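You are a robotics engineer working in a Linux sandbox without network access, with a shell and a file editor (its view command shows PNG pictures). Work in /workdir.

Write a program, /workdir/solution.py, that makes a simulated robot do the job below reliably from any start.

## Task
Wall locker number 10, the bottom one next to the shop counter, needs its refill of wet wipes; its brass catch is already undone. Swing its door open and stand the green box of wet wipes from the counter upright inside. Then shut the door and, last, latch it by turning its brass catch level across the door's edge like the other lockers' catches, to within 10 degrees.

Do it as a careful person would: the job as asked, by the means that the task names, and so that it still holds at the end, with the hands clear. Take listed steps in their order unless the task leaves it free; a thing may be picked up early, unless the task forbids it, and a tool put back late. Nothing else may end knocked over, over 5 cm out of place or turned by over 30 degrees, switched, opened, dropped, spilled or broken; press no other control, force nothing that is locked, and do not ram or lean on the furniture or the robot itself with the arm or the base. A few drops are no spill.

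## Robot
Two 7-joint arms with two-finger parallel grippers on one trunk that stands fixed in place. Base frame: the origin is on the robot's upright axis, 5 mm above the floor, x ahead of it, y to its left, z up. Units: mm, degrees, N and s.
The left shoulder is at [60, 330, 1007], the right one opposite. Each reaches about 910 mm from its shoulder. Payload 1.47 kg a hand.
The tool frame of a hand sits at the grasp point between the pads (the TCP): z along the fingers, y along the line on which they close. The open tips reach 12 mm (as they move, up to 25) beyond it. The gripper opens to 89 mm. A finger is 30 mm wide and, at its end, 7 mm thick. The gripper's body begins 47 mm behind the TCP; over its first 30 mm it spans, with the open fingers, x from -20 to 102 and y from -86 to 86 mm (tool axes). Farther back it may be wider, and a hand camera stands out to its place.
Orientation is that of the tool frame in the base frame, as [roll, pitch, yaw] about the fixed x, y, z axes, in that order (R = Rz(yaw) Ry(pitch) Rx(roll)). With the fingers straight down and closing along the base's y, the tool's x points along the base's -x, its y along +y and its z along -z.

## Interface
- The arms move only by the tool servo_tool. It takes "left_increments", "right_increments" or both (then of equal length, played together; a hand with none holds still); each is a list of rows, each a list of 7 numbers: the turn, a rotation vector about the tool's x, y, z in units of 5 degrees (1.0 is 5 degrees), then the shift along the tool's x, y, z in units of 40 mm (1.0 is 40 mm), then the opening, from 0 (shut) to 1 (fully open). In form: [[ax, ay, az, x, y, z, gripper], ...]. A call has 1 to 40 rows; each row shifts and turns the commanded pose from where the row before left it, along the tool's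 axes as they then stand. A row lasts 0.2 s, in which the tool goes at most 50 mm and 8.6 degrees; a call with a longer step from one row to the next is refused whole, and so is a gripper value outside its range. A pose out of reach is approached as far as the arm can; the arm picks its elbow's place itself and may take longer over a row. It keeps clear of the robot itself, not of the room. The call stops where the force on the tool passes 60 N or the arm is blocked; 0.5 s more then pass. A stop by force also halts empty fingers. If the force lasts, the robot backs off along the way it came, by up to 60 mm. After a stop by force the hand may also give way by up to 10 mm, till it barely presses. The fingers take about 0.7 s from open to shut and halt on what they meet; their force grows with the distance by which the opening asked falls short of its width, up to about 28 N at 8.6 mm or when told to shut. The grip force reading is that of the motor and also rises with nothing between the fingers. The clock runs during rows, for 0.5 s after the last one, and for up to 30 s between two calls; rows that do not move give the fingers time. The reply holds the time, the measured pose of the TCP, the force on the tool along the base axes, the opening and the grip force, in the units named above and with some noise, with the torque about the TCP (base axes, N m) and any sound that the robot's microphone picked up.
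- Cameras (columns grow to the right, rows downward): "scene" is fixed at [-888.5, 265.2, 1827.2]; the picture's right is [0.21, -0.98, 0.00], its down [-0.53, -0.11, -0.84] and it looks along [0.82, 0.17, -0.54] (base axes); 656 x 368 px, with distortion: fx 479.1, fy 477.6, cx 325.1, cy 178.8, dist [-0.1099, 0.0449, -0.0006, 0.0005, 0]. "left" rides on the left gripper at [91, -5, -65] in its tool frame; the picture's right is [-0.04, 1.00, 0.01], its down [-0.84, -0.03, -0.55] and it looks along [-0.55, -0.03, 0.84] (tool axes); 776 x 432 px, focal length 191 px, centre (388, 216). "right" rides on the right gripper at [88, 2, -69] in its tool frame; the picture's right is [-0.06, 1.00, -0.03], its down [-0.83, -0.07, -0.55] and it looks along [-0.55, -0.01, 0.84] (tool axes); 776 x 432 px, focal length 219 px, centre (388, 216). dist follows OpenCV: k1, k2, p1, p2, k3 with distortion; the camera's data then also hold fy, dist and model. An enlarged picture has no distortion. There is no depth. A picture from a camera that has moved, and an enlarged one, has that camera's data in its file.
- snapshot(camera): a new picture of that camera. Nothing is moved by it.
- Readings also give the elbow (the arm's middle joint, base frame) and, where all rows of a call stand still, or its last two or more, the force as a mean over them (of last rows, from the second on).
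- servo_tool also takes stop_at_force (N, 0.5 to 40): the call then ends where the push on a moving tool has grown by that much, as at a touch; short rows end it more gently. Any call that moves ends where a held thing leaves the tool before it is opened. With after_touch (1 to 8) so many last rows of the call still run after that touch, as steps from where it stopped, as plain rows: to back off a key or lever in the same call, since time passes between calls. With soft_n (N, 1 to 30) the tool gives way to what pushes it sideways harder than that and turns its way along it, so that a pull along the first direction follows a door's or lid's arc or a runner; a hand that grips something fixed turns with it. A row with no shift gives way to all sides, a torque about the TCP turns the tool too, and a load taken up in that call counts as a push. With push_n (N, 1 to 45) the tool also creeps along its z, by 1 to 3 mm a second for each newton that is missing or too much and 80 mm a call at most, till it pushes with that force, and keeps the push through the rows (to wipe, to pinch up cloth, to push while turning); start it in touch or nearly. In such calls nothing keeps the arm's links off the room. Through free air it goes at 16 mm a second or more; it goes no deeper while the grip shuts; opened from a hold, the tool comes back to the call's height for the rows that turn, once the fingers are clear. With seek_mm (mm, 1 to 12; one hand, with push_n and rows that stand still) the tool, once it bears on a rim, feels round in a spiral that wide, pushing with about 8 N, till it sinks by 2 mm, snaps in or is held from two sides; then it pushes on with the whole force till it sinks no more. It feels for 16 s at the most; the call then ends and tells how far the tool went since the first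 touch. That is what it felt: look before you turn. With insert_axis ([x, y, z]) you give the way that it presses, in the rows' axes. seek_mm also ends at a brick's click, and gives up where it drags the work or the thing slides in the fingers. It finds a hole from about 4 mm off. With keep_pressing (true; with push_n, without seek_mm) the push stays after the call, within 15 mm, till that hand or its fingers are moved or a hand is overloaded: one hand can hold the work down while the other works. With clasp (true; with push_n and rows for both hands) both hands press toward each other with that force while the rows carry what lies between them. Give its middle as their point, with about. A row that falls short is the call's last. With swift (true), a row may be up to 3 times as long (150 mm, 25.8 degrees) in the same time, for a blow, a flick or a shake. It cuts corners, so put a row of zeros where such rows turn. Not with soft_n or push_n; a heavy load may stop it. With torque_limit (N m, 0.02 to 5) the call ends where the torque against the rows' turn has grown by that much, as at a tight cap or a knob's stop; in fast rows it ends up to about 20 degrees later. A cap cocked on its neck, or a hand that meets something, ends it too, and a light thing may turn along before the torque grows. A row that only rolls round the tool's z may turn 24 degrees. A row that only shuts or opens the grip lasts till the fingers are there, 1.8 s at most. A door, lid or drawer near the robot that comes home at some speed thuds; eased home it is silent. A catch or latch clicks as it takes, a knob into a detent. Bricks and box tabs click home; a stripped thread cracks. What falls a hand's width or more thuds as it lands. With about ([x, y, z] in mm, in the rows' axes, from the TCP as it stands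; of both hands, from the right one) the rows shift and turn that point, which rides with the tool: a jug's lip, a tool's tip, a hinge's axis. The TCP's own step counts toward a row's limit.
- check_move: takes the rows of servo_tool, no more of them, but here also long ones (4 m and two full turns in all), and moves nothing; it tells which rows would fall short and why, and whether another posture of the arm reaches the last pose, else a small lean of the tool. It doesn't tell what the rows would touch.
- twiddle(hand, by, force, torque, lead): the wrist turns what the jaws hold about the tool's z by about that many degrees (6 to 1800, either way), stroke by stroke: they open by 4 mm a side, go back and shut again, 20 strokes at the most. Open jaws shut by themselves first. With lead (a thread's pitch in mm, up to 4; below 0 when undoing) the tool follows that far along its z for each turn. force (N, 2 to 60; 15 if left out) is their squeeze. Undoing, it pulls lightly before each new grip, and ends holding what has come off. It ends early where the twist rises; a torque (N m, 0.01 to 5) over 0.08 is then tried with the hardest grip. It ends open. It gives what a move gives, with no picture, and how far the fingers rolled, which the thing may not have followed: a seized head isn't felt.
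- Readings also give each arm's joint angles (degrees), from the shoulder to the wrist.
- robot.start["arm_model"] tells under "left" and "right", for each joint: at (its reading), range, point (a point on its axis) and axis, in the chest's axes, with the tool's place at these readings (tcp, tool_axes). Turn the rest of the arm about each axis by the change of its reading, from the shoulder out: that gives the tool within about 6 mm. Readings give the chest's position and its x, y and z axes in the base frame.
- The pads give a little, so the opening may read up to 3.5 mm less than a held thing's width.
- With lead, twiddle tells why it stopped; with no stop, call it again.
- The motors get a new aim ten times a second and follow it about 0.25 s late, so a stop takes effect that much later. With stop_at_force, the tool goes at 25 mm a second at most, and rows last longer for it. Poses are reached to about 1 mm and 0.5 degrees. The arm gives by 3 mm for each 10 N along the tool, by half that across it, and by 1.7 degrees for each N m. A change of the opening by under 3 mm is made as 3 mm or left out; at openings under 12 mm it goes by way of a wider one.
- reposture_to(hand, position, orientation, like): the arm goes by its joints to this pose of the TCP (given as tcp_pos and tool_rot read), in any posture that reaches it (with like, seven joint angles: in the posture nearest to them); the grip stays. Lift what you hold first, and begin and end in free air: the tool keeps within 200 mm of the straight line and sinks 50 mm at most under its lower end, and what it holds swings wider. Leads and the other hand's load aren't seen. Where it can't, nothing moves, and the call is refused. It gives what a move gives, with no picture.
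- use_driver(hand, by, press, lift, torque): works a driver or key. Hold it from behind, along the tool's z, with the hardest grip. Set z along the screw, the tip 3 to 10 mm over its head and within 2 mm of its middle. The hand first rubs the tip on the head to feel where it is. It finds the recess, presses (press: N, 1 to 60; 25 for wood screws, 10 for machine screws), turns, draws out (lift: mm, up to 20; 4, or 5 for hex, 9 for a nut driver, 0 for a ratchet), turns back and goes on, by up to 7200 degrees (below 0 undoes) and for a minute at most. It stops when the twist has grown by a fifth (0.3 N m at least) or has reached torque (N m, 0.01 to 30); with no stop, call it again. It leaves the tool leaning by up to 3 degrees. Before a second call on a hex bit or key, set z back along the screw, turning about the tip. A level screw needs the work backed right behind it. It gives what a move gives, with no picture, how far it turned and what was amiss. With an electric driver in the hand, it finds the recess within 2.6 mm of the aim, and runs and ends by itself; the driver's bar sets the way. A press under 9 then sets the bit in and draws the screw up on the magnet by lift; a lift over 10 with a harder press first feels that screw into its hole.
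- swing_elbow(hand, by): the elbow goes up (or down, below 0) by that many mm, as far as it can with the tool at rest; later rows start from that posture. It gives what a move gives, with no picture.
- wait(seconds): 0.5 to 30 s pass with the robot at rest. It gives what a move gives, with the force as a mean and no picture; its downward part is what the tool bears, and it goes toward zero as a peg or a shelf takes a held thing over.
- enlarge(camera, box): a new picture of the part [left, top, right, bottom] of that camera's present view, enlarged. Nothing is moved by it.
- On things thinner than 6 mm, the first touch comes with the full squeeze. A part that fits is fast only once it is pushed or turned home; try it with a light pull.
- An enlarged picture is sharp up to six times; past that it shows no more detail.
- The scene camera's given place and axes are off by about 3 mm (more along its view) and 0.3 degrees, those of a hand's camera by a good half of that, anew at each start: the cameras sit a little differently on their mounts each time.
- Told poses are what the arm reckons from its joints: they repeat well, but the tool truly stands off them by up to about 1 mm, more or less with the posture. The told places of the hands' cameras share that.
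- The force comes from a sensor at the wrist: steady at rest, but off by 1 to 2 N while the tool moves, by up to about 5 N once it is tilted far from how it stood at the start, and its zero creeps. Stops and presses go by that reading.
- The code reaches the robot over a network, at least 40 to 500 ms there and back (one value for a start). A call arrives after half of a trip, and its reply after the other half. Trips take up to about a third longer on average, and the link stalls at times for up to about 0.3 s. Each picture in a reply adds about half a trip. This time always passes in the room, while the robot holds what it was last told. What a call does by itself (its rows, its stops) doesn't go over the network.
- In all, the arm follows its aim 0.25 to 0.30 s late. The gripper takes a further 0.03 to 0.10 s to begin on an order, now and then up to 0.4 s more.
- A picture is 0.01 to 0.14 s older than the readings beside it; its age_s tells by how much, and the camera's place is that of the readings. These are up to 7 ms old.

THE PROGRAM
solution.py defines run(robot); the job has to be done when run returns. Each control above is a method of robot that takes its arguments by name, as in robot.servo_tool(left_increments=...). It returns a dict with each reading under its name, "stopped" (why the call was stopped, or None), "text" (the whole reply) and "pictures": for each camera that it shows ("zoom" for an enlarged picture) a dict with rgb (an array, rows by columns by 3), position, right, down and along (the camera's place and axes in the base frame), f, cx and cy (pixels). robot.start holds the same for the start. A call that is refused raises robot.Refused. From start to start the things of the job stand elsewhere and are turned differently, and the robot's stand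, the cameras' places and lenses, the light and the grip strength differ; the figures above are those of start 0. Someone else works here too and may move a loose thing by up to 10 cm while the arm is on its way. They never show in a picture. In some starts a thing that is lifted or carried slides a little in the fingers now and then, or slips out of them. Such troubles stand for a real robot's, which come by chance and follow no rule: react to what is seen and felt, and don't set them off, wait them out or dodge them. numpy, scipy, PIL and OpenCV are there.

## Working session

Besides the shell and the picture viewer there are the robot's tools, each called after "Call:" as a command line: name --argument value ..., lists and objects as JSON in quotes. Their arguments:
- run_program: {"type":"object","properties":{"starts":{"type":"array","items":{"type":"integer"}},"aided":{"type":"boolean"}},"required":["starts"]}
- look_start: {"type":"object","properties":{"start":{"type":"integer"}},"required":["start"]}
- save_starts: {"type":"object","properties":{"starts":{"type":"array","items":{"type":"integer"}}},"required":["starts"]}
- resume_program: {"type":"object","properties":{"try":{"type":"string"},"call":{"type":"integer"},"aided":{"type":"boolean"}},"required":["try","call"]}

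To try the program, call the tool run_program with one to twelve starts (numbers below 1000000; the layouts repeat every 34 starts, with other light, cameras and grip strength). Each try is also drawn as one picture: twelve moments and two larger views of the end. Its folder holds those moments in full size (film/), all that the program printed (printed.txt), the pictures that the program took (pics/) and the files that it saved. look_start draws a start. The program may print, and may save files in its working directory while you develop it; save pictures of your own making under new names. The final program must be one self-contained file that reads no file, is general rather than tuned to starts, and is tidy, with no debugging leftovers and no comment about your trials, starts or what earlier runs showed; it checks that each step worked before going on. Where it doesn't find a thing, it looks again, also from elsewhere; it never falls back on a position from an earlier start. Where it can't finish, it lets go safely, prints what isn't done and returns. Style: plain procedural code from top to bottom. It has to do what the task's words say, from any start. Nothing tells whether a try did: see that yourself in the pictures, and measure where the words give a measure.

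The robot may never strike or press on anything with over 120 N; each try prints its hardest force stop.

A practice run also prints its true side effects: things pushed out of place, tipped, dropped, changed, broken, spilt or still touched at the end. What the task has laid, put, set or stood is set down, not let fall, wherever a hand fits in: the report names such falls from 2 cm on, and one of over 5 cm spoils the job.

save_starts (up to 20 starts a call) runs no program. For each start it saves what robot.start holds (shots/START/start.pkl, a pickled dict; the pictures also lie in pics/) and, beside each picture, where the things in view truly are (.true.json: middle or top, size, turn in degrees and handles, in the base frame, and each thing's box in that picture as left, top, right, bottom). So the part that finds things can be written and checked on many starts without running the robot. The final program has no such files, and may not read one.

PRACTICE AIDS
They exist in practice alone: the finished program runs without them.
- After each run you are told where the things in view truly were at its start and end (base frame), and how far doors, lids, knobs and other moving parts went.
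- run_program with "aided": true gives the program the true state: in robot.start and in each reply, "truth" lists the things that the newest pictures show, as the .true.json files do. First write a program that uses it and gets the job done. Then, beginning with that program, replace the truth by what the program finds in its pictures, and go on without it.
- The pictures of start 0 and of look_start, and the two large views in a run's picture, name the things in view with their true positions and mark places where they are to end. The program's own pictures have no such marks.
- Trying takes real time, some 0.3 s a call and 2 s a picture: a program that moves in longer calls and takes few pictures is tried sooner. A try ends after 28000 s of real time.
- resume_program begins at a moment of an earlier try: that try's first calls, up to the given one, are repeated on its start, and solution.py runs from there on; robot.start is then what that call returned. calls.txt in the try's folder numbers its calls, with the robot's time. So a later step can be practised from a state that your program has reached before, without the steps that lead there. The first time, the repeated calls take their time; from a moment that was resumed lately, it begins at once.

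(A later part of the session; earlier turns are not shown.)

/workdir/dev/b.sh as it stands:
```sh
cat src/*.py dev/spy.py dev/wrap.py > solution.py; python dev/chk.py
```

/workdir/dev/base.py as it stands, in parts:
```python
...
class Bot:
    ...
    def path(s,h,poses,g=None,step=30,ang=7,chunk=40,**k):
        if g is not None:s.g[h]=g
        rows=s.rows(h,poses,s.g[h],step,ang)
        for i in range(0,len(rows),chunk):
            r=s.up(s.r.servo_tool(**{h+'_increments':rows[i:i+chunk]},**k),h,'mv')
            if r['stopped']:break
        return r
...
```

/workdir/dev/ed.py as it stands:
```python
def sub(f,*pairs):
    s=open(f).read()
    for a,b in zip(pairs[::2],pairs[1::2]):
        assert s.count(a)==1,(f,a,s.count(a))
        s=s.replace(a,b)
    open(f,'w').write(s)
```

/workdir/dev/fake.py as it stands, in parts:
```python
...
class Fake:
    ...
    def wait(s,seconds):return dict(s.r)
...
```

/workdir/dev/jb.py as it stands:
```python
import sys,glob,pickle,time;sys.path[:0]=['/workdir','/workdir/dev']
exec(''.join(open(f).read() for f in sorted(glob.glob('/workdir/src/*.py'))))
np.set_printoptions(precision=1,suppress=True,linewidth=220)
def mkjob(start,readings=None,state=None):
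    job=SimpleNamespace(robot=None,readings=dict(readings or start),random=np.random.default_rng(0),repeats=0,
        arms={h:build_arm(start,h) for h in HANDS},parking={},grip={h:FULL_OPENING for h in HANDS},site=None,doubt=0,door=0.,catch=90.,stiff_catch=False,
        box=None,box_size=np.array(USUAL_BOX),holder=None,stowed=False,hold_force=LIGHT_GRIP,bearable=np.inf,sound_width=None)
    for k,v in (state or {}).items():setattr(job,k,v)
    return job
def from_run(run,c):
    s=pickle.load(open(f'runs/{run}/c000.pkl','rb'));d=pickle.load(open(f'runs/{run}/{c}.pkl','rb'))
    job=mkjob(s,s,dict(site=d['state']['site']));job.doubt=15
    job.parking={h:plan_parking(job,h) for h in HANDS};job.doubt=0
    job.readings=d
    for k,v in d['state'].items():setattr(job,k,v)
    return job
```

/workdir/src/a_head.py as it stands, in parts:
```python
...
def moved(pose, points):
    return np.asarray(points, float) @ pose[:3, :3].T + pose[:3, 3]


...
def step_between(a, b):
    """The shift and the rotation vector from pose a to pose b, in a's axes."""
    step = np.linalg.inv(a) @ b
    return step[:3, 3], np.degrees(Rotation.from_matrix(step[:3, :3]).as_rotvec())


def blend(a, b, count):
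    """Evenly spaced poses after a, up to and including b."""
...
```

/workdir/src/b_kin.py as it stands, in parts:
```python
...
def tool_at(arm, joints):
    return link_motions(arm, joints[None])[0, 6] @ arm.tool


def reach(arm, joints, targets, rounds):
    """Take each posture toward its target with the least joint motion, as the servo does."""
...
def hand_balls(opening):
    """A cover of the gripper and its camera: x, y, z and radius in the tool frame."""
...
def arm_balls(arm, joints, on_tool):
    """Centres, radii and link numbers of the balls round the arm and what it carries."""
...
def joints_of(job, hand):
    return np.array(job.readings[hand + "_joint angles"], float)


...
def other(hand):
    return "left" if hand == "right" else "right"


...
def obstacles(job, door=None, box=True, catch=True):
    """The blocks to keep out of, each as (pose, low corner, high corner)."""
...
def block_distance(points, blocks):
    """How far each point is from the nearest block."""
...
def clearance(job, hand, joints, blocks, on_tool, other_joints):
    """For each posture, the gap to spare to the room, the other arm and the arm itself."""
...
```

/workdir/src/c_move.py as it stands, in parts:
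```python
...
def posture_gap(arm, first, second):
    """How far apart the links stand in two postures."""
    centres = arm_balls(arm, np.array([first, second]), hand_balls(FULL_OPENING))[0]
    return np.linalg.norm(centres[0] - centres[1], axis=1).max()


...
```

Call:
run_program --starts '[176,180,190,178,213,182]' --aided true

```text
start 176: the program ran to its end; ended at 340 s after 210 calls; force stops 0; side effects: none; picture: runs/027_start176/film.png
truly, at the start (base frame, mm): locker ten door middle [289.0, -649.0, 1146.0], turned to 0.0 degrees (shut 0.0, open 88.0); wet wipes box middle [634.0, -640.0, 938.0], turned -173.0 degrees; locker ten catch middle [146.0, -630.0, 1175.0], turned to 90.0 degrees (shut 0.0, open 90.0); locker seven door middle [289.0, -649.0, 1386.0], turned to 0.0 degrees (shut 0.0, open 88.0); locker seven catch middle [155.0, -630.0, 1406.0], turned to -0.0 degrees (shut 0.0, open 90.0); locker eight door middle [0.0, -639.0, 1386.0], turned to 0.0 degrees (shut 0.0, open 88.0); locker eleven door middle [0.0, -639.0, 1146.0], turned to 0.0 degrees (shut 0.0, open 88.0)
truly, at the end (base frame, mm): locker ten door middle [289.0, -649.0, 1146.0], turned to 0.0 degrees (shut 0.0, open 88.0); locker ten catch middle [155.0, -630.0, 1166.0], turned to -0.0 degrees (shut 0.0, open 90.0); locker eleven door middle [0.0, -639.0, 1146.0], turned to 0.0 degrees (shut 0.0, open 88.0); locker seven catch middle [155.0, -630.0, 1406.0], turned to -0.0 degrees (shut 0.0, open 90.0); locker seven door middle [289.0, -649.0, 1386.0], turned to 0.0 degrees (shut 0.0, open 88.0); locker eleven catch middle [-135.0, -620.0, 1166.0], turned to -0.0 degrees (shut 0.0, open 90.0); locker eight door middle [0.0, -639.0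, 1386.0], turned to 0.0 degrees (shut 0.0, open 88.0)
truly, parts that move: locker ten door turns from 0 (shut) to 88 (open) degrees: 0 at the start, 0 to 84.2 on the way, 0 at the end; locker ten catch turns from 0 (shut) to 90 (open) degrees: 90 at the start, -0 to 90 on the way, -0 at the end; locker seven door turns from 0 (shut) to 88 (open) degrees: 0 at the start, 0 to 0 on the way, 0 at the end; locker seven catch turns from 0 (shut) to 90 (open) degrees: -0 at the start, -0 to -0 on the way, -0 at the end; locker eight door turns from 0 (shut) to 88 (open) degrees: 0 at the start, 0 to 0 on the way, 0 at the end; locker eleven door turns from 0 (shut) to 88 (open) degrees: 0 at the start, 0 to 0 on the way, 0 at the end; card reader cancel key slides from 0 (shut) to 2 (open) mm: -0 at the start, -0 to -0 on the way, -0 at the end; card reader enter key slides from 0 (shut) to 2 (open) mm: -0 at the start, -0 to -0 on the way, -0 at the end
> pick_up_box | > hand_over | > hand_over | > turn_catch | < travel FALSE | Done: locker 10 is filled and latched

start 180: the program ran to its end; ended at 318 s after 188 calls; force stops 0; side effects: none; picture: runs/027_start180/film.png
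truly, at the start (base frame, mm): locker ten door middle [246.0, -700.0, 1149.0], turned to 0.0 degrees (shut 0.0, open 88.0); wet wipes box middle [589.0, -553.0, 939.0], turned -96.0 degrees; locker ten catch middle [103.0, -676.0, 1178.0], turned to 90.0 degrees (shut 0.0, open 90.0); locker seven door middle [246.0, -700.0, 1389.0], turned to 0.0 degrees (shut 0.0, open 88.0); locker seven catch middle [112.0, -677.0, 1409.0], turned to -0.0 degrees (shut 0.0, open 90.0)
truly, at the end (base frame, mm): locker ten door middle [246.0, -700.0, 1149.0], turned to -0.0 degrees (shut 0.0, open 88.0); locker ten catch middle [112.0, -677.0, 1169.0], turned to -0.0 degrees (shut 0.0, open 90.0); locker seven catch middle [112.0, -677.0, 1409.0], turned to -0.0 degrees (shut 0.0, open 90.0); locker eleven door middle [-43.0, -680.0, 1149.0], turned to 0.0 degrees (shut 0.0, open 88.0); locker seven door middle [246.0, -700.0, 1389.0], turned to 0.0 degrees (shut 0.0, open 88.0); locker eight door middle [-43.0, -680.0, 1389.0], turned to 0.0 degrees (shut 0.0, open 88.0); locker eleven catch middle [-177.0, -657.0, 1169.0], turned to -0.0 degrees (shut 0.0, open 90.0); locker eight catch middle [-177.0, -657.0, 1409.0], turned to -0.0 degrees (shut 0.0, open 90.0)
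truly, parts that move: locker ten door turns from 0 (shut) to 88 (open) degrees: 0 at the start, 0 to 84.7 on the way, -0 at the end; locker ten catch turns from 0 (shut) to 90 (open) degrees: 90 at the start, -0 to 90 on the way, -0 at the end; locker seven door turns from 0 (shut) to 88 (open) degrees: 0 at the start, 0 to 0 on the way, 0 at the end; locker seven catch turns from 0 (shut) to 90 (open) degrees: -0 at the start, -0 to -0 on the way, -0 at the end; card reader cancel key slides from 0 (shut) to 2 (open) mm: -0 at the start, -0 to -0 on the way, -0 at the end; card reader enter key slides from 0 (shut) to 2 (open) mm: -0 at the start, -0 to -0 on the way, -0 at the end; card reader five key slides from 0 (shut) to 2 (open) mm: -0 at the start, -0 to -0 on the way, -0 at the end; locker eleven door turns from 0 (shut) to 88 (open) degrees: 0 at the start, 0 to 0 on the way, 0 at the end
> pick_up_box | > hand_over | > hand_over | > turn_catch | < travel FALSE | Done: locker 10 is filled and latched

start 190: the program ran to its end; ended at 280 s after 174 calls; force stops 0; side effects: none; picture: runs/027_start190/film.png
truly, at the start (base frame, mm): locker ten door middle [431.0, -600.0, 1146.0], turned to 0.0 degrees (shut 0.0, open 88.0); wet wipes box middle [752.0, -361.0, 944.0], turned -154.0 degrees; locker ten catch middle [286.0, -600.0, 1174.0], turned to 90.0 degrees (shut 0.0, open 90.0); locker seven catch middle [295.0, -600.0, 1405.0], turned to -0.0 degrees (shut 0.0, open 90.0); locker eight door middle [142.0, -629.0, 1386.0], turned to 0.0 degrees (shut 0.0, open 88.0); locker seven door middle [431.0, -600.0, 1386.0], turned to 0.0 degrees (shut 0.0, open 88.0); locker eleven door middle [142.0, -629.0, 1146.0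], turned to 0.0 degrees (shut 0.0, open 88.0); locker eight catch middle [6.0, -629.0, 1405.0], turned to -0.0 degrees (shut 0.0, open 90.0)
truly, at the end (base frame, mm): locker ten door middle [431.0, -600.0, 1146.0], turned to -0.0 degrees (shut 0.0, open 88.0); locker ten catch middle [295.0, -600.0, 1166.0], turned to 0.0 degrees (shut 0.0, open 90.0); locker eleven door middle [142.0, -629.0, 1146.0], turned to 0.0 degrees (shut 0.0, open 88.0); locker seven catch middle [295.0, -600.0, 1405.0], turned to -0.0 degrees (shut 0.0, open 90.0); locker seven door middle [431.0, -600.0, 1386.0], turned to 0.0 degrees (shut 0.0, open 88.0); locker eight door middle [142.0, -629.0, 1386.0], turned to 0.0 degrees (shut 0.0, open 88.0)
truly, parts that move: locker ten door turns from 0 (shut) to 88 (open) degrees: 0 at the start, 0 to 84.3 on the way, -0 at the end; locker ten catch turns from 0 (shut) to 90 (open) degrees: 90 at the start, -0 to 90 on the way, 0 at the end; locker seven catch turns from 0 (shut) to 90 (open) degrees: -0 at the start, -0 to -0 on the way, -0 at the end; locker eight door turns from 0 (shut) to 88 (open) degrees: 0 at the start, 0 to 0 on the way, 0 at the end; locker seven door turns from 0 (shut) to 88 (open) degrees: 0 at the start, 0 to 0 on the way, 0 at the end; locker eleven door turns from 0 (shut) to 88 (open) degrees: 0 at the start, 0 to 0 on the way, 0 at the end; locker eight catch turns from 0 (shut) to 90 (open) degrees: -0 at the start, -0 to -0 on the way, -0 at the end; locker eleven catch turns from 0 (shut) to 90 (open) degrees: -0 at the start, -0 to -0 on the way, 0 at the end
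> pick_up_box | > hand_over | > hand_over | > turn_catch | Done: locker 10 is filled and latched

start 178: the program ran to its end; ended at 275 s after 184 calls; force stops 0; side effects: none; picture: runs/027_start178/film.png
truly, at the start (base frame, mm): locker ten door middle [390.0, -639.0, 1153.0], turned to 0.0 degrees (shut 0.0, open 88.0); wet wipes box middle [738.0, -500.0, 946.0], turned -95.0 degrees; locker ten catch middle [246.0, -631.0, 1182.0], turned to 90.0 degrees (shut 0.0, open 90.0); locker seven catch middle [255.0, -630.0, 1413.0], turned to -0.0 degrees (shut 0.0, open 90.0); locker eight door middle [101.0, -650.0, 1393.0], turned to 0.0 degrees (shut 0.0, open 88.0); locker seven door middle [390.0, -639.0, 1393.0], turned to 0.0 degrees (shut 0.0, open 88.0)
truly, at the end (base frame, mm): locker ten door middle [390.0, -639.0, 1153.0], turned to -0.0 degrees (shut 0.0, open 88.0); wet wipes box middle [389.0, -724.0, 1102.0], turned -89.0 degrees; locker ten catch middle [255.0, -630.0, 1173.0], turned to -0.0 degrees (shut 0.0, open 90.0); locker eleven door middle [101.0, -650.0, 1153.0], turned to 0.0 degrees (shut 0.0, open 88.0); locker seven catch middle [255.0, -630.0, 1413.0], turned to -0.0 degrees (shut 0.0, open 90.0); locker seven door middle [390.0, -639.0, 1393.0], turned to 0.0 degrees (shut 0.0, open 88.0); locker eight door middle [101.0, -650.0, 1393.0], turned to 0.0 degrees (shut 0.0, open 88.0); locker eleven catch middle [-35.0, -641.0, 1173.0], turned to -0.0 degrees (shut 0.0, open 90.0)
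truly, parts that move: locker ten door turns from 0 (shut) to 88 (open) degrees: 0 at the start, 0 to 85.2 on the way, -0 at the end; locker ten catch turns from 0 (shut) to 90 (open) degrees: 90 at the start, -0 to 90 on the way, -0 at the end; locker seven catch turns from 0 (shut) to 90 (open) degrees: -0 at the start, -0 to -0 on the way, -0 at the end; locker eight door turns from 0 (shut) to 88 (open) degrees: 0 at the start, 0 to 0 on the way, 0 at the end; locker seven door turns from 0 (shut) to 88 (open) degrees: 0 at the start, 0 to 0 on the way, 0 at the end; locker eleven door turns from 0 (shut) to 88 (open) degrees: 0 at the start, 0 to 0 on the way, 0 at the end; locker eleven catch turns from 0 (shut) to 90 (open) degrees: -0 at the start, -0 to -0 on the way, -0 at the end; card reader cancel key slides from 0 (shut) to 2 (open) mm: -0 at the start, -0 to -0 on the way, -0 at the end
> pick_up_box | > hand_over | > hand_over | > turn_catch | Done: locker 10 is filled and latched

start 213: the program ran to its end; ended at 233 s after 145 calls; force stops 0; side effects: none; picture: runs/027_start213/film.png
truly, at the start (base frame, mm): locker ten door middle [679.0, -248.0, 1138.0], turned to 0.0 degrees (shut 0.0, open 88.0); wet wipes box middle [859.0, 55.0, 931.0], turned 68.0 degrees; locker ten catch middle [565.0, -338.0, 1167.0], turned to 90.0 degrees (shut 0.0, open 90.0); locker eight door middle [470.0, -449.0, 1378.0], turned to 0.0 degrees (shut 0.0, open 88.0); locker eleven door middle [470.0, -449.0, 1138.0], turned to 0.0 degrees (shut 0.0, open 88.0); locker eleven catch middle [362.0, -532.0, 1158.0], turned to -0.0 degrees (shut 0.0, open 90.0); locker eight catch middle [362.0, -532.0, 1398.0], turned to -0.0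 degrees (shut 0.0, open 90.0); locker seven catch middle [571.0, -332.0, 1398.0], turned to -0.0 degrees (shut 0.0, open 90.0); locker seven door middle [679.0, -248.0, 1378.0], turned to 0.0 degrees (shut 0.0, open 88.0); locker nine door middle [260.0, -650.0, 1378.0], turned to 0.0 degrees (shut 0.0, open 88.0); locker twelve door middle [260.0, -650.0, 1138.0], turned to 0.0 degrees (shut 0.0, open 88.0); locker five door middle [470.0, -449.0, 1618.0], turned to 0.0 degrees (shut 0.0, open 88.0)
truly, at the end (base frame, mm): locker ten door middle [679.0, -248.0, 1138.0], turned to 0.0 degrees (shut 0.0, open 88.0); locker ten catch middle [571.0, -332.0, 1158.0], turned to -0.0 degrees (shut 0.0, open 90.0); locker nine door middle [260.0, -650.0, 1378.0], turned to 0.0 degrees (shut 0.0, open 88.0); locker eight catch middle [362.0, -532.0, 1398.0], turned to -0.0 degrees (shut 0.0, open 90.0); locker nine catch middle [153.0, -733.0, 1398.0], turned to -0.0 degrees (shut 0.0, open 90.0); locker twelve door middle [260.0, -650.0, 1138.0], turned to 0.0 degrees (shut 0.0, open 88.0); locker eleven catch middle [362.0, -532.0, 1158.0], turned to -0.0 degrees (shut 0.0, open 90.0); locker twelve catch middle [153.0, -733.0, 1158.0], turned to -0.0 degrees (shut 0.0, open 90.0); locker seven catch middle [571.0, -332.0, 1398.0], turned to -0.0 degrees (shut 0.0, open 90.0); locker eleven door middle [470.0, -449.0, 1138.0], turned to 0.0 degrees (shut 0.0, open 88.0); locker seven door middle [679.0, -248.0, 1378.0], turned to 0.0 degrees (shut 0.0, open 88.0); locker eight door middle [470.0, -449.0, 1378.0], turned to 0.0 degrees (shut 0.0, open 88.0); locker six door middle [260.0, -650.0, 1618.0], turned to 0.0 degrees (shut 0.0, open 88.0); strawberry cologne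 bottle middle [-76.0, -752.0, 1277.0], turned 140.0 degrees; talc cologne bottle middle [-30.0, -802.0, 1277.0], turned 149.0 degrees; strawberry cologne bottle middle [-125.0, -702.0, 1277.0], turned 147.0 degrees
truly, parts that move: locker ten door turns from 0 (shut) to 88 (open) degrees: 0 at the start, 0 to 84.2 on the way, 0 at the end; locker ten catch turns from 0 (shut) to 90 (open) degrees: 90 at the start, -0 to 90 on the way, -0 at the end; locker eight door turns from 0 (shut) to 88 (open) degrees: 0 at the start, 0 to 0 on the way, 0 at the end; locker eleven door turns from 0 (shut) to 88 (open) degrees: 0 at the start, 0 to 0 on the way, 0 at the end; locker eleven catch turns from 0 (shut) to 90 (open) degrees: -0 at the start, -0 to -0 on the way, -0 at the end; locker eight catch turns from 0 (shut) to 90 (open) degrees: -0 at the start, -0 to -0 on the way, -0 at the end; locker seven catch turns from 0 (shut) to 90 (open) degrees: -0 at the start, -0 to -0 on the way, -0 at the end; locker seven door turns from 0 (shut) to 88 (open) degrees: 0 at the start, 0 to 0 on the way, 0 at the end
> pick_up_box | > turn_catch | Done: locker 10 is filled and latched

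start 182: the program ran to its end; ended at 254 s after 167 calls; force stops 0; side effects: none; picture: runs/027_start182/film.png
truly, at the start (base frame, mm): locker ten door middle [695.0, -237.0, 1155.0], turned to 0.0 degrees (shut 0.0, open 88.0); wet wipes box middle [848.0, 74.0, 947.0], turned 108.0 degrees; locker ten catch middle [583.0, -328.0, 1184.0], turned to 90.0 degrees (shut 0.0, open 90.0); locker eight door middle [490.0, -441.0, 1395.0], turned to 0.0 degrees (shut 0.0, open 88.0); locker eleven door middle [490.0, -441.0, 1155.0], turned to 0.0 degrees (shut 0.0, open 88.0); locker seven catch middle [589.0, -322.0, 1415.0], turned to -0.0 degrees (shut 0.0, open 90.0); locker eleven catch middle [384.0, -527.0, 1175.0], turned to -0.0 degrees (shut 0.0, open 90.0); locker eight catch middle [384.0, -527.0, 1415.0], turned to -0.0 degrees (shut 0.0, open 90.0); locker seven door middle [695.0, -237.0, 1395.0], turned to 0.0 degrees (shut 0.0, open 88.0); locker nine door middle [284.0, -646.0, 1395.0], turned to 0.0 degrees (shut 0.0, open 88.0); locker twelve door middle [284.0, -646.0, 1155.0], turned to 0.0 degrees (shut 0.0, open 88.0); locker five door middle [490.0, -441.0, 1635.0], turned to 0.0 degrees (shut 0.0, open 88.0)
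truly, at the end (base frame, mm): locker ten door middle [695.0, -237.0, 1155.0], turned to 0.0 degrees (shut 0.0, open 88.0); locker ten catch middle [589.0, -322.0, 1175.0], turned to 0.0 degrees (shut 0.0, open 90.0); locker nine door middle [284.0, -646.0, 1395.0], turned to 0.0 degrees (shut 0.0, open 88.0); locker nine catch middle [178.0, -731.0, 1415.0], turned to -0.0 degrees (shut 0.0, open 90.0); locker eight catch middle [384.0, -527.0, 1415.0], turned to -0.0 degrees (shut 0.0, open 90.0); locker twelve door middle [284.0, -646.0, 1155.0], turned to 0.0 degrees (shut 0.0, open 88.0); locker twelve catch middle [178.0, -731.0, 1175.0], turned to -0.0 degrees (shut 0.0, open 90.0); locker eleven catch middle [384.0, -527.0, 1175.0], turned to -0.0 degrees (shut 0.0, open 90.0); locker seven catch middle [589.0, -322.0, 1415.0], turned to -0.0 degrees (shut 0.0, open 90.0); locker eleven door middle [490.0, -441.0, 1155.0], turned to 0.0 degrees (shut 0.0, open 88.0); locker seven door middle [695.0, -237.0, 1395.0], turned to 0.0 degrees (shut 0.0, open 88.0); strawberry cologne bottle middle [-50.0, -754.0, 1294.0], turned 141.0 degrees; talc cologne bottle middle [-3.0, -804.0, 1294.0], turned 151.0 degrees; locker eight door middle [490.0, -441.0, 1395.0], turned to 0.0 degrees (shut 0.0, open 88.0); strawberry cologne bottle middle [-100.0, -706.0, 1294.0], turned 148.0 degrees; locker six door middle [284.0, -646.0, 1635.0], turned to 0.0 degrees (shut 0.0, open 88.0)
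truly, parts that move: locker ten door turns from 0 (shut) to 88 (open) degrees: 0 at the start, 0 to 85.2 on the way, 0 at the end; locker ten catch turns from 0 (shut) to 90 (open) degrees: 90 at the start, -0 to 90 on the way, 0 at the end; locker eight door turns from 0 (shut) to 88 (open) degrees: 0 at the start, 0 to 0 on the way, 0 at the end; locker eleven door turns from 0 (shut) to 88 (open) degrees: 0 at the start, 0 to 0 on the way, 0 at the end; locker seven catch turns from 0 (shut) to 90 (open) degrees: -0 at the start, -0 to -0 on the way, -0 at the end; locker eleven catch turns from 0 (shut) to 90 (open) degrees: -0 at the start, -0 to -0 on the way, -0 at the end; locker eight catch turns from 0 (shut) to 90 (open) degrees: -0 at the start, -0 to -0 on the way, -0 at the end; locker seven door turns from 0 (shut) to 88 (open) degrees: 0 at the start, 0 to 0 on the way, 0 at the end
> pick_up_box | > hand_over | > turn_catch | Done: locker 10 is filled and latched
```

```bash
cd /workdir && export OMP_NUM_THREADS=1 OPENBLAS_NUM_THREADS=1 && cat dev/st.py; python dev/st.py 026 | cut -c1-260; python dev/st.py 027 | cut -c1-260; cat src/*.py > solution.py
```

```text
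import sys,re,glob,numpy as np,collections
num=lambda s:[float(x) for x in re.findall(r'-?\d+\.?\d*',s)]
SZ=[]
for f in sorted(glob.glob(f'runs/{sys.argv[1]}*/log.txt')):
    step='';F=collections.defaultdict(float);W=[];G=0;last={};box=[]
    for l in open(f):
        m=re.match(r'> (survey|pick|hand_o|stow|swing_door \d|turn)',l)
        if m:step={'swing_door 8':'open','swing_door 0':'shut'}.get(m[1],m[1][:4])
        m=re.match(r'  #(\d+)',l)
        if m:n=m[1]
        m=re.match(r'  #\d+ (\w+) (\w) .*F\[(.*?)\].* w([\d.]+)/([\d.]+)(.*)',l)
        if m:
            k=step if m[1]=='servo' else 'trav';F[k]=max(F[k],np.linalg.norm(num(m[3])));w,g=float(m[4]),float(m[5])
            if w>55 and g>5:G=max(G,g);box.append(w)
            x=re.sub(r'(door|catch)=\S+','',m[6]).strip()
            if x and not(step in('stow','shut') and ('changed by' in x or 'click' in x)):W.append(f'#{n} {step} {x[:40]}')
        if 'REFUSED' in l:W.append(f'#{n} refused')
        m=re.match(r'  = (\w+) sh (\S+) sc (\S+) \[(.*?)\] *(?:ERR (.*))?',l)
        if m:
            o,sh,sc,e=m[1],float(m[2]),float(m[3]),num(m[5] or '')
            if o=='WIPES_BOX':
                if sh<.5 or e and (max(map(abs,e[:3]))>4 or abs(e[6]-e[7])>3 or abs(e[3])>3 and e[7]<10):W.append(f'#{n} {step} box sh{sh} '+re.sub(' +',' ',m[5] or ''))
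                if e and step=='pick':sz=e[4:6]
            elif o in('ALL_DOORS','OTHER_DOORS'):
                if sc>120 and e and max(map(abs,e[:3]))>3 or o=='ALL_DOORS' and sc<=120:W.append(f'#{n} {step} site sc{sc:.0f} {e}')
            elif 'DOOR' in o and 'AFAR' not in o:
                if sh>.5 and e and abs(e[0])>.8 or o=='SWUNG_DOOR' and sh<=.5:W.append(f'#{n} {step} door sh{sh} {e}')
            elif 'CATCH' in o and (sh>.3 and e and abs(e[0])>2.5 or sh<=.3 and step in('turn','surv')):W.append(f'#{n} {step} catch sh{sh} {e}')
    if 'sz' in globals():SZ.append(sz)
    print(f[5:-8],' '.join(f'{k}{v:.0f}' for k,v in F.items() if v>3),f'grip{G:.0f} w{box[0] if box else 0}..{min(box,default=0)}','|',' | '.join(W))
if SZ:print('size bias',np.mean(SZ,0),np.std(SZ,0))
026_start170 trav4 pick5 open4 shut12 turn12 grip15 w74.1..74.1 | #10 pick box sh0.71 [-2.4 -9.4 0.3] yaw -0.1 size [ 1.4 -0.2] tilt 0/0 | #166 shut site sc110 [1.5, 0.5, -0.3, -0.03]
size bias [ 0.6 -0.8] [0. 0.]
027_start176 trav4 open8 shut18 turn14 grip11 w68.9..68.2 | #9 surv site sc311 [0.9, 1.0, -3.9, 0.24] | #77 open catch sh0.45 [3.3] | #121 refused | #153 shut catch sh0.45 [3.2]
027_start178 trav3 pick3 hand4 open7 shut7 turn15 grip14 w66.8..64.8 | #73 open catch sh0.47 [3.6] | #131 stow box sh0.78 [-5.3 0.6 -0. ] yaw -0.2 size [-0.7 -0.6] tilt 0/0
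027_start180 trav3 open8 shut10 turn20 grip12 w65.3..64.8 | #12 pick box sh0.45 [ 1.9 7.7 -0.4] yaw 0.5 size [0.4 0.7] tilt 0/0
027_start182 open16 shut8 turn17 grip13 w79.2..68.3 | #89 refused | #101 open catch sh0.46 [2.8] | #145 shut catch sh0.44 [3.5]
027_start190 trav4 pick4 open7 shut5 turn11 grip13 w66.7..63.7 | #8 pick box sh0.7 [-2.1 -5.7 1.3] yaw -0.6 size [ 0.9 -0.4] tilt 0/0 | #139 turn the right forearm leant on something, up | #140 turn the right forearm leant on something, up
027_start213 trav3 pick4 open5 shut4 turn10 grip14 w79.9..67.7 | #68 open catch sh0.42 [4.1] | #122 shut catch sh0.42 [4.1]
size bias [0.48333333 0.41666667] [0.92451188 0.48102899]
```

Call:
run_program --starts '[207]'

```text
start 207: the program ran to its end; ended at 280 s after 175 calls; force stops 0; side effects: none; picture: runs/028_start207/film.png
truly, at the start (base frame, mm): locker ten door middle [628.0, 354.0, 1145.0], turned to 0.0 degrees (shut 0.0, open 88.0); wet wipes box middle [497.0, 645.0, 941.0], turned 13.0 degrees; locker ten catch middle [629.0, 209.0, 1173.0], turned to 90.0 degrees (shut 0.0, open 90.0); locker eight door middle [659.0, 66.0, 1385.0], turned to 0.0 degrees (shut 0.0, open 88.0); locker eleven door middle [659.0, 66.0, 1145.0], turned to 0.0 degrees (shut 0.0, open 88.0); locker seven catch middle [629.0, 218.0, 1404.0], turned to -0.0 degrees (shut 0.0, open 90.0); locker eleven catch middle [659.0, -70.0, 1164.0], turned to -0.0 degrees (shut 0.0, open 90.0); locker seven door middle [628.0, 354.0, 1385.0], turned to 0.0 degrees (shut 0.0, open 88.0); locker eight catch middle [659.0, -70.0, 1404.0], turned to -0.0 degrees (shut 0.0, open 90.0)
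truly, at the end (base frame, mm): locker ten door middle [628.0, 354.0, 1145.0], turned to 0.0 degrees (shut 0.0, open 88.0); locker ten catch middle [629.0, 218.0, 1164.0], turned to 0.0 degrees (shut 0.0, open 90.0); locker seven catch middle [629.0, 218.0, 1404.0], turned to -0.0 degrees (shut 0.0, open 90.0); locker seven door middle [628.0, 354.0, 1385.0], turned to 0.0 degrees (shut 0.0, open 88.0); locker eight door middle [659.0, 66.0, 1385.0], turned to 0.0 degrees (shut 0.0, open 88.0); locker eleven catch middle [659.0, -70.0, 1164.0], turned to -0.0 degrees (shut 0.0, open 90.0); locker eleven door middle [659.0, 66.0, 1145.0], turned to 0.0 degrees (shut 0.0, open 88.0); locker eight catch middle [659.0, -70.0, 1404.0], turned to -0.0 degrees (shut 0.0, open 90.0); locker twelve door middle [690.0, -222.0, 1145.0], turned to 0.0 degrees (shut 0.0, open 88.0); locker nine door middle [690.0, -222.0, 1385.0], turned to 0.0 degrees (shut 0.0, open 88.0); locker twelve catch middle [690.0, -358.0, 1164.0], turned to -0.0 degrees (shut 0.0, open 90.0); locker four door middle [628.0, 354.0, 1625.0], turned to 0.0 degrees (shut 0.0, open 88.0); strawberry cologne bottle middle [428.0, -566.0, 1283.0], turned -160.0 degrees; strawberry cologne bottle middle [496.0, -559.0, 1283.0], turned -161.0 degrees; locker five door middle [659.0, 66.0, 1625.0], turned to 0.0 degrees (shut 0.0, open 88.0)
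truly, parts that move: locker ten door turns from 0 (shut) to 88 (open) degrees: 0 at the start, 0 to 83.3 on the way, 0 at the end; locker ten catch turns from 0 (shut) to 90 (open) degrees: 90 at the start, -0 to 90 on the way, 0 at the end; locker eight door turns from 0 (shut) to 88 (open) degrees: 0 at the start, 0 to 0 on the way, 0 at the end; locker eleven door turns from 0 (shut) to 88 (open) degrees: 0 at the start, 0 to 0 on the way, 0 at the end; locker seven catch turns from 0 (shut) to 90 (open) degrees: -0 at the start, -0 to -0 on the way, -0 at the end; locker eleven catch turns from 0 (shut) to 90 (open) degrees: -0 at the start, -0 to -0 on the way, -0 at the end; locker seven door turns from 0 (shut) to 88 (open) degrees: 0 at the start, 0 to 0 on the way, 0 at the end; locker eight catch turns from 0 (shut) to 90 (open) degrees: -0 at the start, -0 to -0 on the way, -0 at the end
Done: locker 10 is filled and latched
```

```bash
cd /workdir && grep -n -B22 -A12 'forearm leant' runs/027_start190/log.txt | cut -c1-330 | head -70; grep -l 'leant' runs/*/log.txt; sed -n 130,145p runs/027_start190/calls.txt | cut -c1-300
```

```text
228-  #127 snapshot {'camera': 'right'}
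229-  = OTHER_DOORS sh 0.04 sc -41 [-0.  -0.7 -0.8  0. ] ERR [-0.1 -1.   0.1] 0.01
230-  = SHUT_DOOR sh 0.19 sc 0 [-0.4 -0.8 -0.  -7.6] ERR -76.7
231-  = SWUNG_DOOR sh 0.75 sc 92 [ -0.7  -0.9  -1.2 -84.2] ERR -0.1
232-> can_follow right
233-  #128 servo r t204 n5 p[-237.3    1.2   64.1] F[-0.7 -0.1  0.7] T[ 5 -4  4] w49.5/0.0 door=84.3 catch=90.0
234-  #129 servo r t205 n2 p[-237.1    1.4   63.9] F[ 0.6 -0.2  0.8] T[10 25 -2] w21.4/27.4 door=84.3 catch=90.0
235-  #130 servo r t213 n35 p[ -72.5 -225.    60.7] F[-2.2 -0.9 -0.1] T[-13   0  23] w21.4/27.6 door=10.7 catch=90.0
236-  #131 servo r t216 n11 p[ -30.  -234.2   59.8] F[-0.5  3.5 -3.2] T[-22  -9  16] w21.4/27.6 door=0.0 catch=90.0 heard: click
237-  #132 servo r t218 n6 p[ -30.  -234.3   59.9] F[-3.1  1.6 -0.2] T[ -7  37 -26] w21.4/28.0 door=-0.0 catch=90.0  the force on the tool changed by as much as was asked
238-  #133 servo r t219 n2 p[ -31.3 -234.7   63.1] F[0.3 0.9 0.1] T[-9  3 -8] w50.2/0.0 door=-0.0 catch=90.0
239-  #134 servo r t221 n5 p[ -63.5 -254.8   96.1] F[0.3 0.6 0.2] T[-7  5 -5] w50.2/0.1 door=-0.0 catch=90.0
240-  #135 snapshot {'camera': 'right'}
241-  = ALL_DOORS sh 0.87 sc 173 [ 1.1  0.8 -1.1 -0.1] ERR [ 1.1  0.5 -0.2] -0.12
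242-  = SHUT_DOOR sh 0.90 sc 125 [ 0.2  0.2  0.1 -0.2] ERR 0.2
243-  #136 enlarge {'camera': 'right', 'box': [283, 255, 470, 383]}
244-  = BRASS_CATCH sh 0.56 sc 57 [-1.5 -0.3  0.7 89.6] ERR -0.4
245-> turn_catch
246-> line_up the catch 30.0
247-  #137 servo r t223 n2 p[ -63.5 -254.6   95.6] F[0.1 0.7 0.2] T[-7  3 -6] w30.0/0.2 door=-0.0 catch=90.0
248-> travel right
249-  #138 servo r t225 n5 p[-110.5 -236.   -37.1] F[0.3 0.8 1. ] T[-10  12  -6] w30.0/0.0 door=-0.0 catch=90.0
250:  #139 servo r t228 n10 p[-286.5 -178.9 -124.3] F[-0.2 -0.4  0.2] T[ 6 -4 -1] w30.0/0.1 door=-0.0 catch=90.0 the right forearm leant on something, up to 4 N
251:  #140 repos r t230 dev 1 p[-381.2 -137.8 -170. ] F[ 0.1 -0.8  0. ] T[12  2 -5] w30.0/0.0 door=-0.0 catch=90.0 the right forearm leant on something, up to 7 N
252-  #141 repos r t231 dev 0 p[-336.1  -62.7 -206.7] F[ 0.3 -0.6  0.3] T[ 9  3 -3] w30.0/0.0 door=-0.0 catch=90.0
253-  #142 repos r t232 dev 2 p[-185.7  -27.4 -162.8] F[ 0.4 -0.2  0.1] T[4 6 3] w30.0/0.1 door=-0.0 catch=90.0
254-  #143 repos r t234 dev 1 p[-71.7 -98.5  -2.1] F[0.2 0.9 0.1] T[ -6   3 -10] w30.0/0.1 door=-0.0 catch=90.0
255-  #144 repos r t236 dev 3 p[ -89.5 -276.5  130. ] F[-0.7  0.9  0.7] T[ -1  11 -15] w30.0/0.0 door=-0.0 catch=90.0
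256-> can_follow right
257-< line_up right 2  27
258-  #145 snapshot {'camera': 'right'}
259-  = ALL_DOORS sh 0.78 sc 311 [-0.6  0.3 -0.5  0.2] ERR [ 0.4  0.7 -0.7] 0.09
260-  = SHUT_DOOR sh 0.82 sc 128 [-0.1  0.1  0.8 -0.1] ERR 0.1
261-  #146 enlarge {'camera': 'right', 'box': [299, 145, 450, 296]}
262-  = BRASS_CATCH sh 0.73 sc 82 [-2.  -0.5  0.2 90. ] ERR 0.0
263-> can_follow right
runs/015_start0/log.txt
runs/027_start190/log.txt
130 213.0 s servo_tool
131 216.0 s servo_tool
132 217.6 s servo_tool
133 219.1 s servo_tool
134 220.8 s servo_tool
135 221.0 s snapshot
136 221.6 s enlarge
137 223.2 s servo_tool
138 225.1 s servo_tool
139 227.9 s servo_tool
140 229.5 s reposture_to
141 231.0 s reposture_to
142 232.5 s reposture_to
143 234.0 s reposture_to
144 235.6 s reposture_to
145 235.8 s snapshot
```

```bash
cd /workdir && grep -B4 -A3 'leant' runs/015_start0/log.txt | cut -c1-250; ls runs/027_start190 runs/027_start190/film; grep -h -o -E 'the (left|right) [a-z ]+ (leant|touched|hit)[a-z ,0-9N]*' runs/*/log.txt runs/*/printed.txt | sort | uniq -c
```

```text
> travel left
  #35 repos l t50 dev 0 p[-259.5 -588.    88.8] q[ -7 -21  24 110  16  91  75] F[ 0.2 -0.5 -6.5] T[-6  7 -1] w72.3/10.0 door=0.0 catch=90.0
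> travel right
  #36 repos r t51 dev 1 p[-480.8 -905.8  302.7] q[  25  -20    2   83  -20   96 -116] F[-0.1  0.1  0. ] T[-3 -2 -1] w88.8/0.0 door=0.0 catch=90.0
  #37 repos r t54 dev 72 p[-363.3 -904.   330.3] q[102 -29 -39  93 -71  86 -96] F[ 0.3 -0.3 -0.1] T[ 2 -1 -1] w88.8/0.0 door=0.0 catch=90.0 the right forearm leant on something, up to 29 N
  #38 repos r t55 dev 5 p[-336.  -865.3  420. ] q[ 79 -28 -26 101 -84  53 -86] F[ 0.3 -0.4 -0.4] T[-1 -9  2] w88.8/0.2 door=0.0 catch=90.0 the right forearm leant on something, up to 28 N
  #39 repos r t57 dev 4 p[-328.9 -761.5  423.5] q[  62  -29  -16  110 -102   24  -74] F[ 0.5 -0.3 -0.1] T[ 1 -8  1] w88.8/0.0 door=0.0 catch=90.0
  #40 repos r t58 dev 1 p[-344.1 -667.3  308.4] q[  48  -30   -8  119 -118   -4  -65] F[ 0.3 -0.3  0. ] T[ 4 -6  2] w88.8/0.0 door=0.0 catch=90.0
  #41 repos r t60 dev 1 p[-419.2 -643.   129.6] q[  29  -31    4  128 -133  -35  -54] F[ 0.2 -0.3  0. ] T[ 4 -2  0] w88.8/0.1 door=0.0 catch=90.0
runs/027_start190:
c000.pkl
c005.pkl
c006.pkl
c007.pkl
c008.pkl
c012.pkl
c014.pkl
c031.pkl
c041.pkl
c042.pkl
c044.pkl
c045.pkl
c062.pkl
c063.pkl
c070.pkl
c071.pkl
c072.pkl
c087.pkl
c088.pkl
c090.pkl
c091.pkl
c104.pkl
c111.pkl
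c113.pkl
c118.pkl
c127.pkl
c135.pkl
c136.pkl
c145.pkl
c146.pkl
c157.pkl
c158.pkl
c173.pkl
c174.pkl
calls.txt
film
film.png
log.txt
pics
printed.txt
site.npy
solution.py

runs/027_start190/film:
00_0s.png
01_12s.png
02_30s.png
03_48s.png
04_68s.png
05_86s.png
06_117s.png
07_140s.png
08_164s.png
09_198s.png
10_240s.png
11_280s.png
      1 the right forearm leant on something, up to 28 N
      1 the right forearm leant on something, up to 29 N
      1 the right forearm leant on something, up to 4 N
      1 the right forearm leant on something, up to 7 N
```

View /workdir/runs/027_start190/film.png

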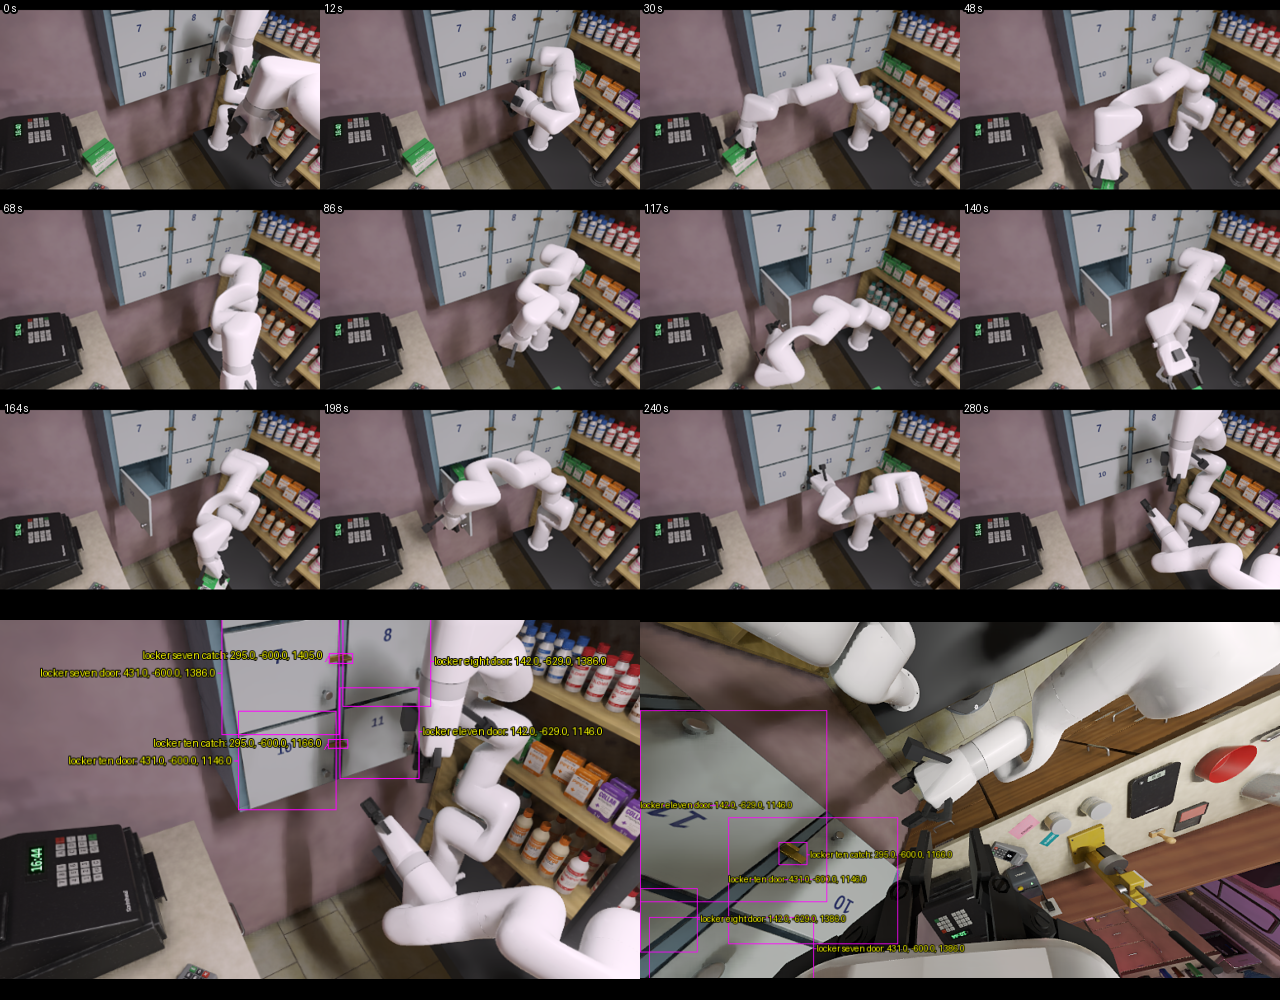

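```bash
cd /workdir && python - <<'EOF'
import sys;sys.path.insert(0,'dev')
from ed import sub
s=open('dev/spy.py').read()
if 'qs.txt' not in s:
    sub('dev/spy.py',"                dv=f","                open('qs.txt','a').write(repr((s.n,name,h,q.tolist(),list(map(float,s.last[other(h)+'_joint angles'])),k.get('like'),getattr(job,'door',0)and float(job.door)))+'\\n')\n                dv=f")
EOF
cat > solution.py <<'EOF'
import pickle
def run(robot):
    print(robot.start['text'][-400:])
    r=robot.wait(seconds=0.5)
    print(r['right_joint angles'],r['left_joint angles'],r['text'][-200:])
    r=robot.snapshot(camera='scene')
    pickle.dump(dict(r),open('s.pkl','wb'))
    r=robot.enlarge(camera='scene',box=[280,0,656,330])
EOF
```

```text
(no output)
```

Call:
resume_program --try "027_start190" --call 139 --aided true

```text
start 190: the program ran to its end; ended at 230 s after 3 calls; force stops 0; side effects: lockers catch is still touched; picture: runs/029_start190/film.png
truly, at the start (base frame, mm): locker ten door middle [431.0, -600.0, 1146.0], turned to 0.0 degrees (shut 0.0, open 88.0); wet wipes box middle [752.0, -361.0, 944.0], turned -154.0 degrees; locker ten catch middle [286.0, -600.0, 1174.0], turned to 90.0 degrees (shut 0.0, open 90.0); locker seven catch middle [295.0, -600.0, 1405.0], turned to -0.0 degrees (shut 0.0, open 90.0); locker eight door middle [142.0, -629.0, 1386.0], turned to 0.0 degrees (shut 0.0, open 88.0); locker seven door middle [431.0, -600.0, 1386.0], turned to 0.0 degrees (shut 0.0, open 88.0); locker eleven door middle [142.0, -629.0, 1146.0], turned to 0.0 degrees (shut 0.0, open 88.0); locker eight catch middle [6.0, -629.0, 1405.0], turned to -0.0 degrees (shut 0.0, open 90.0)
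truly, at the end (base frame, mm): locker ten door middle [431.0, -600.0, 1146.0], turned to -0.0 degrees (shut 0.0, open 88.0); wet wipes box middle [437.0, -690.0, 1100.0], turned 97.0 degrees; locker ten catch middle [286.0, -600.0, 1174.0], turned to 90.0 degrees (shut 0.0, open 90.0); treat tub middle [731.0, 208.0, 909.0], turned -84.0 degrees; card reader cancel key middle [773.0, -233.0, 904.0], slid to -0.0 (shut 0.0, open 2.0); visit card middle [730.0, -80.0, 881.0], turned -63.0 degrees; card reader enter key middle [797.0, -255.0, 904.0], slid to -0.0 (shut 0.0, open 2.0); locker eleven door middle [142.0, -629.0, 1146.0], turned to 0.0 degrees (shut 0.0, open 88.0)
truly, parts that move: locker ten door turns from 0 (shut) to 88 (open) degrees: 0 at the start, 0 to 84.3 on the way, -0 at the end; locker ten catch turns from 0 (shut) to 90 (open) degrees: 90 at the start, 90 to 90 on the way, 90 at the end; locker seven catch turns from 0 (shut) to 90 (open) degrees: -0 at the start, -0 to -0 on the way, -0 at the end; locker eight door turns from 0 (shut) to 88 (open) degrees: 0 at the start, 0 to 0 on the way, 0 at the end; locker seven door turns from 0 (shut) to 88 (open) degrees: 0 at the start, 0 to 0 on the way, 0 at the end; locker eleven door turns from 0 (shut) to 88 (open) degrees: 0 at the start, 0 to 0 on the way, 0 at the end; locker eight catch turns from 0 (shut) to 90 (open) degrees: -0 at the start, -0 to -0 on the way, -0 at the end; locker eleven catch turns from 0 (shut) to 90 (open) degrees: -0 at the start, -0 to -0 on the way, -0 at the end
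-0.03, -0.06, -0.01]
right_gripper_width: 30.0
right_grip_force: 0.1
right_joint angles: [52.7, -47.7, -45.8, 155.0, -37.1, 65.0, -61.5]
right_elbow: [-26.2, -506.0, 1231.0]
right joints allow a turn about the tool's z of: [320.0, -140.0]
the right forearm leant on something, up to 4 N
chest position: [-0.1, 0.3, 1007.0]
chest axes: [[1.0, 0.0001, 0.0], [-0.0001, 1.0, -0.0002], [0.0, 0.0002, 1.0]]
[52.6, -47.9, -45.8, 155.0, -37.2, 65.1, -61.5] [-32.5, -16.4, -1.0, 137.3, 62.3, 112.1, 50.7] , -61.5]
right_elbow: [-27.1, -506.2, 1231.2]
the right forearm leant on something, up to 4 N
chest position: [-0.1, 0.3, 1007.0]
chest axes: [[1.0, 0.0, 0.0], [0.0, 1.0, -0.0002], [0.0, 0.0002, 1.0]]
```

```bash
cd /workdir && export OMP_NUM_THREADS=1 OPENBLAS_NUM_THREADS=1 && cat src/*.py > solution.py && ls runs/029_start190/pics && cat > dev/y2.py <<'EOF'
exec(open('dev/jb.py').read())
job=from_run('027_start190','c136')
q=np.array([[52.7, -47.7, -45.8, 155.0, -37.1, 65.0, -61.5],joints_of(job,'right')]);print(q)
c,r,l=arm_balls(job.arms['right'],q,hand_balls(30))
d=block_distance(c,obstacles(job))-r
for i in range(18):print(i,l[i],moved(np.linalg.inv(job.site),c[0,i]),r[i],d[:,i])
print(job.arms['right'].limits)
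EOF
python dev/y2.py
```

```text
171_scene.json
171_scene.png
172_zoom.json
172_zoom.png
[[ 52.7 -47.7 -45.8 155.  -37.1  65.  -61.5]
 [ 25.9 -79.5 -22.2 151.5 -67.   85.4 -73.6]]
0 0 [-301.4 -475.6 -228.8] 58.0 [7. 7.]
1 0 [-301.4 -475.6 -128.8] 56.0 [109. 109.]
2 0 [-301.4 -475.6  -28.8] 56.0 [209. 209.]
3 1 [-335.5 -512.2  -28.8] 56.0 [209. 209.]
4 1 [-283.4 -553.9   31.7] 56.0 [197.4 225.4]
5 1 [-222.3 -569.8   82.2] 58.0 [134.3 179.9]
6 2 [-171.5 -596.7  132.7] 54.0 [ 88.5 160.1]
7 2 [-145.2 -581.3  201.8] 56.0 [ 59.2 121.5]
8 3 [ -93.8 -570.   168.9] 56.0 [ 7.8 79. ]
9 3 [-107.8 -495.6  172.5] 56.0 [22.2 78.5]
10 3 [-144.6 -421.5  187.3] 66.0 [75.2 60.2]
11 4 [-193.2 -373.1  175.1] 50.0 [136.7 105. ]
12 4 [-192.5 -299.5  148.7] 50.0 [114.4  90.8]
13 4 [-210.2 -233.7  120.9] 50.0 [134.9 111.7]
14 5 [-254.1 -257.6  119.4] 54.0 [171.7 142.1]
15 5 [-272.2 -224.2  120.7] 54.0 [193.7 157.1]
16 5 [-290.4 -190.9  122. ] 56.0 [216.  147.6]
17 5 [-289.9 -188.7   72. ] 48.0 [216.7 125.7]
[[-175. -116. -175.   -3. -175.  -95. -175.]
 [ 175.  118.  175.  181.  175.  178.  175.]]
```

View /workdir/runs/029_start190/pics/172_zoom.png

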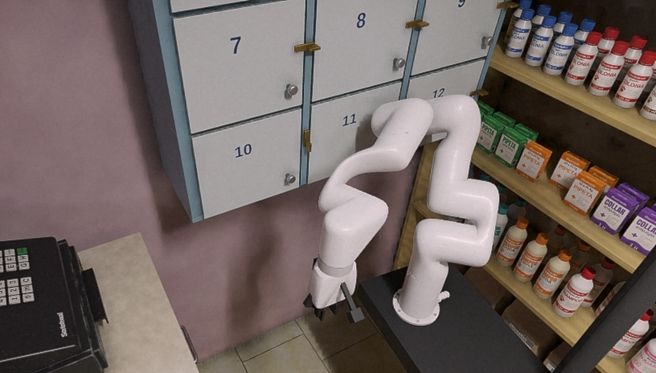

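```bash
cd /workdir && export OMP_NUM_THREADS=1 OPENBLAS_NUM_THREADS=1 && cat >> dev/y2.py <<'EOF'
arm=job.arms['right'];A,B=tool_at(arm,q[1]),tool_at(arm,q[0])
print(step_between(A,B))
for sh in (.25,.4,.5):
    M=blend(A,B,20)[int(20*sh)].copy();M[:3,3]=moved(job.site,(-110.5,-236.,-37.1))
    j=q[1][None]
    for P in blend(A,M,10)+blend(M,B,10):
        j,ok=reach(arm,j,P[None],10)
    print(j,posture_gap(arm,j[0],q[0]),clearance(job,'right',j,obstacles(job),hand_balls(30),joints_of(job,'left')))
EOF
python dev/y2.py | tail -4; grep -c 'servo' runs/027_*/log.txt; for r in runs/02[3-7]*; do [ -f $r/log.txt ] && echo -n "$(basename $r):$(awk '/^>/{t=($2=="travel")} t&&/ servo /&&!/ n2 /{n++} END{print n+0}' $r/log.txt) "; done; echo; grep -h -o 'dev [0-9]*' runs/02[3-7]*/log.txt | awk '{print int($2/5)*5}' | sort -n | uniq -c
```

```text
(array([317.4, -47.6,  32.6]), array([ 26.4,  38.4, -10.3]))
[[ 57.1 -51.1 -49.1 154.5 -40.8  67.9 -58.2]] 25.155512 [-29.7]
[[ 57.2 -51.2 -49.1 154.5 -40.9  67.9 -58.2]] 25.615067 [-30.]
[[ 57.2 -51.2 -49.1 154.5 -40.9  67.9 -58.2]] 25.645794 [-30.]
runs/027_start176/log.txt:88
runs/027_start178/log.txt:93
runs/027_start180/log.txt:87
runs/027_start182/log.txt:83
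runs/027_start190/log.txt:78
runs/027_start213/log.txt:66
023_start104:0 023_start106:0 023_start109:0 023_start115:0 023_start116:0 023_start118:0 024_start119:1 024_start120:1 024_start121:0 024_start122:1 024_start123:0 024_start124:0 024_start125:7 024_start126:0 026_start170:19 027_start176:14 027_start178:8 027_start180:14 027_start182:1 027_start190:2 027_start213:0 
   1212 0
    123 5
     29 10
      6 15
      1 20
      2 25
      1 45
      1 50
      1 75
      1 170
```

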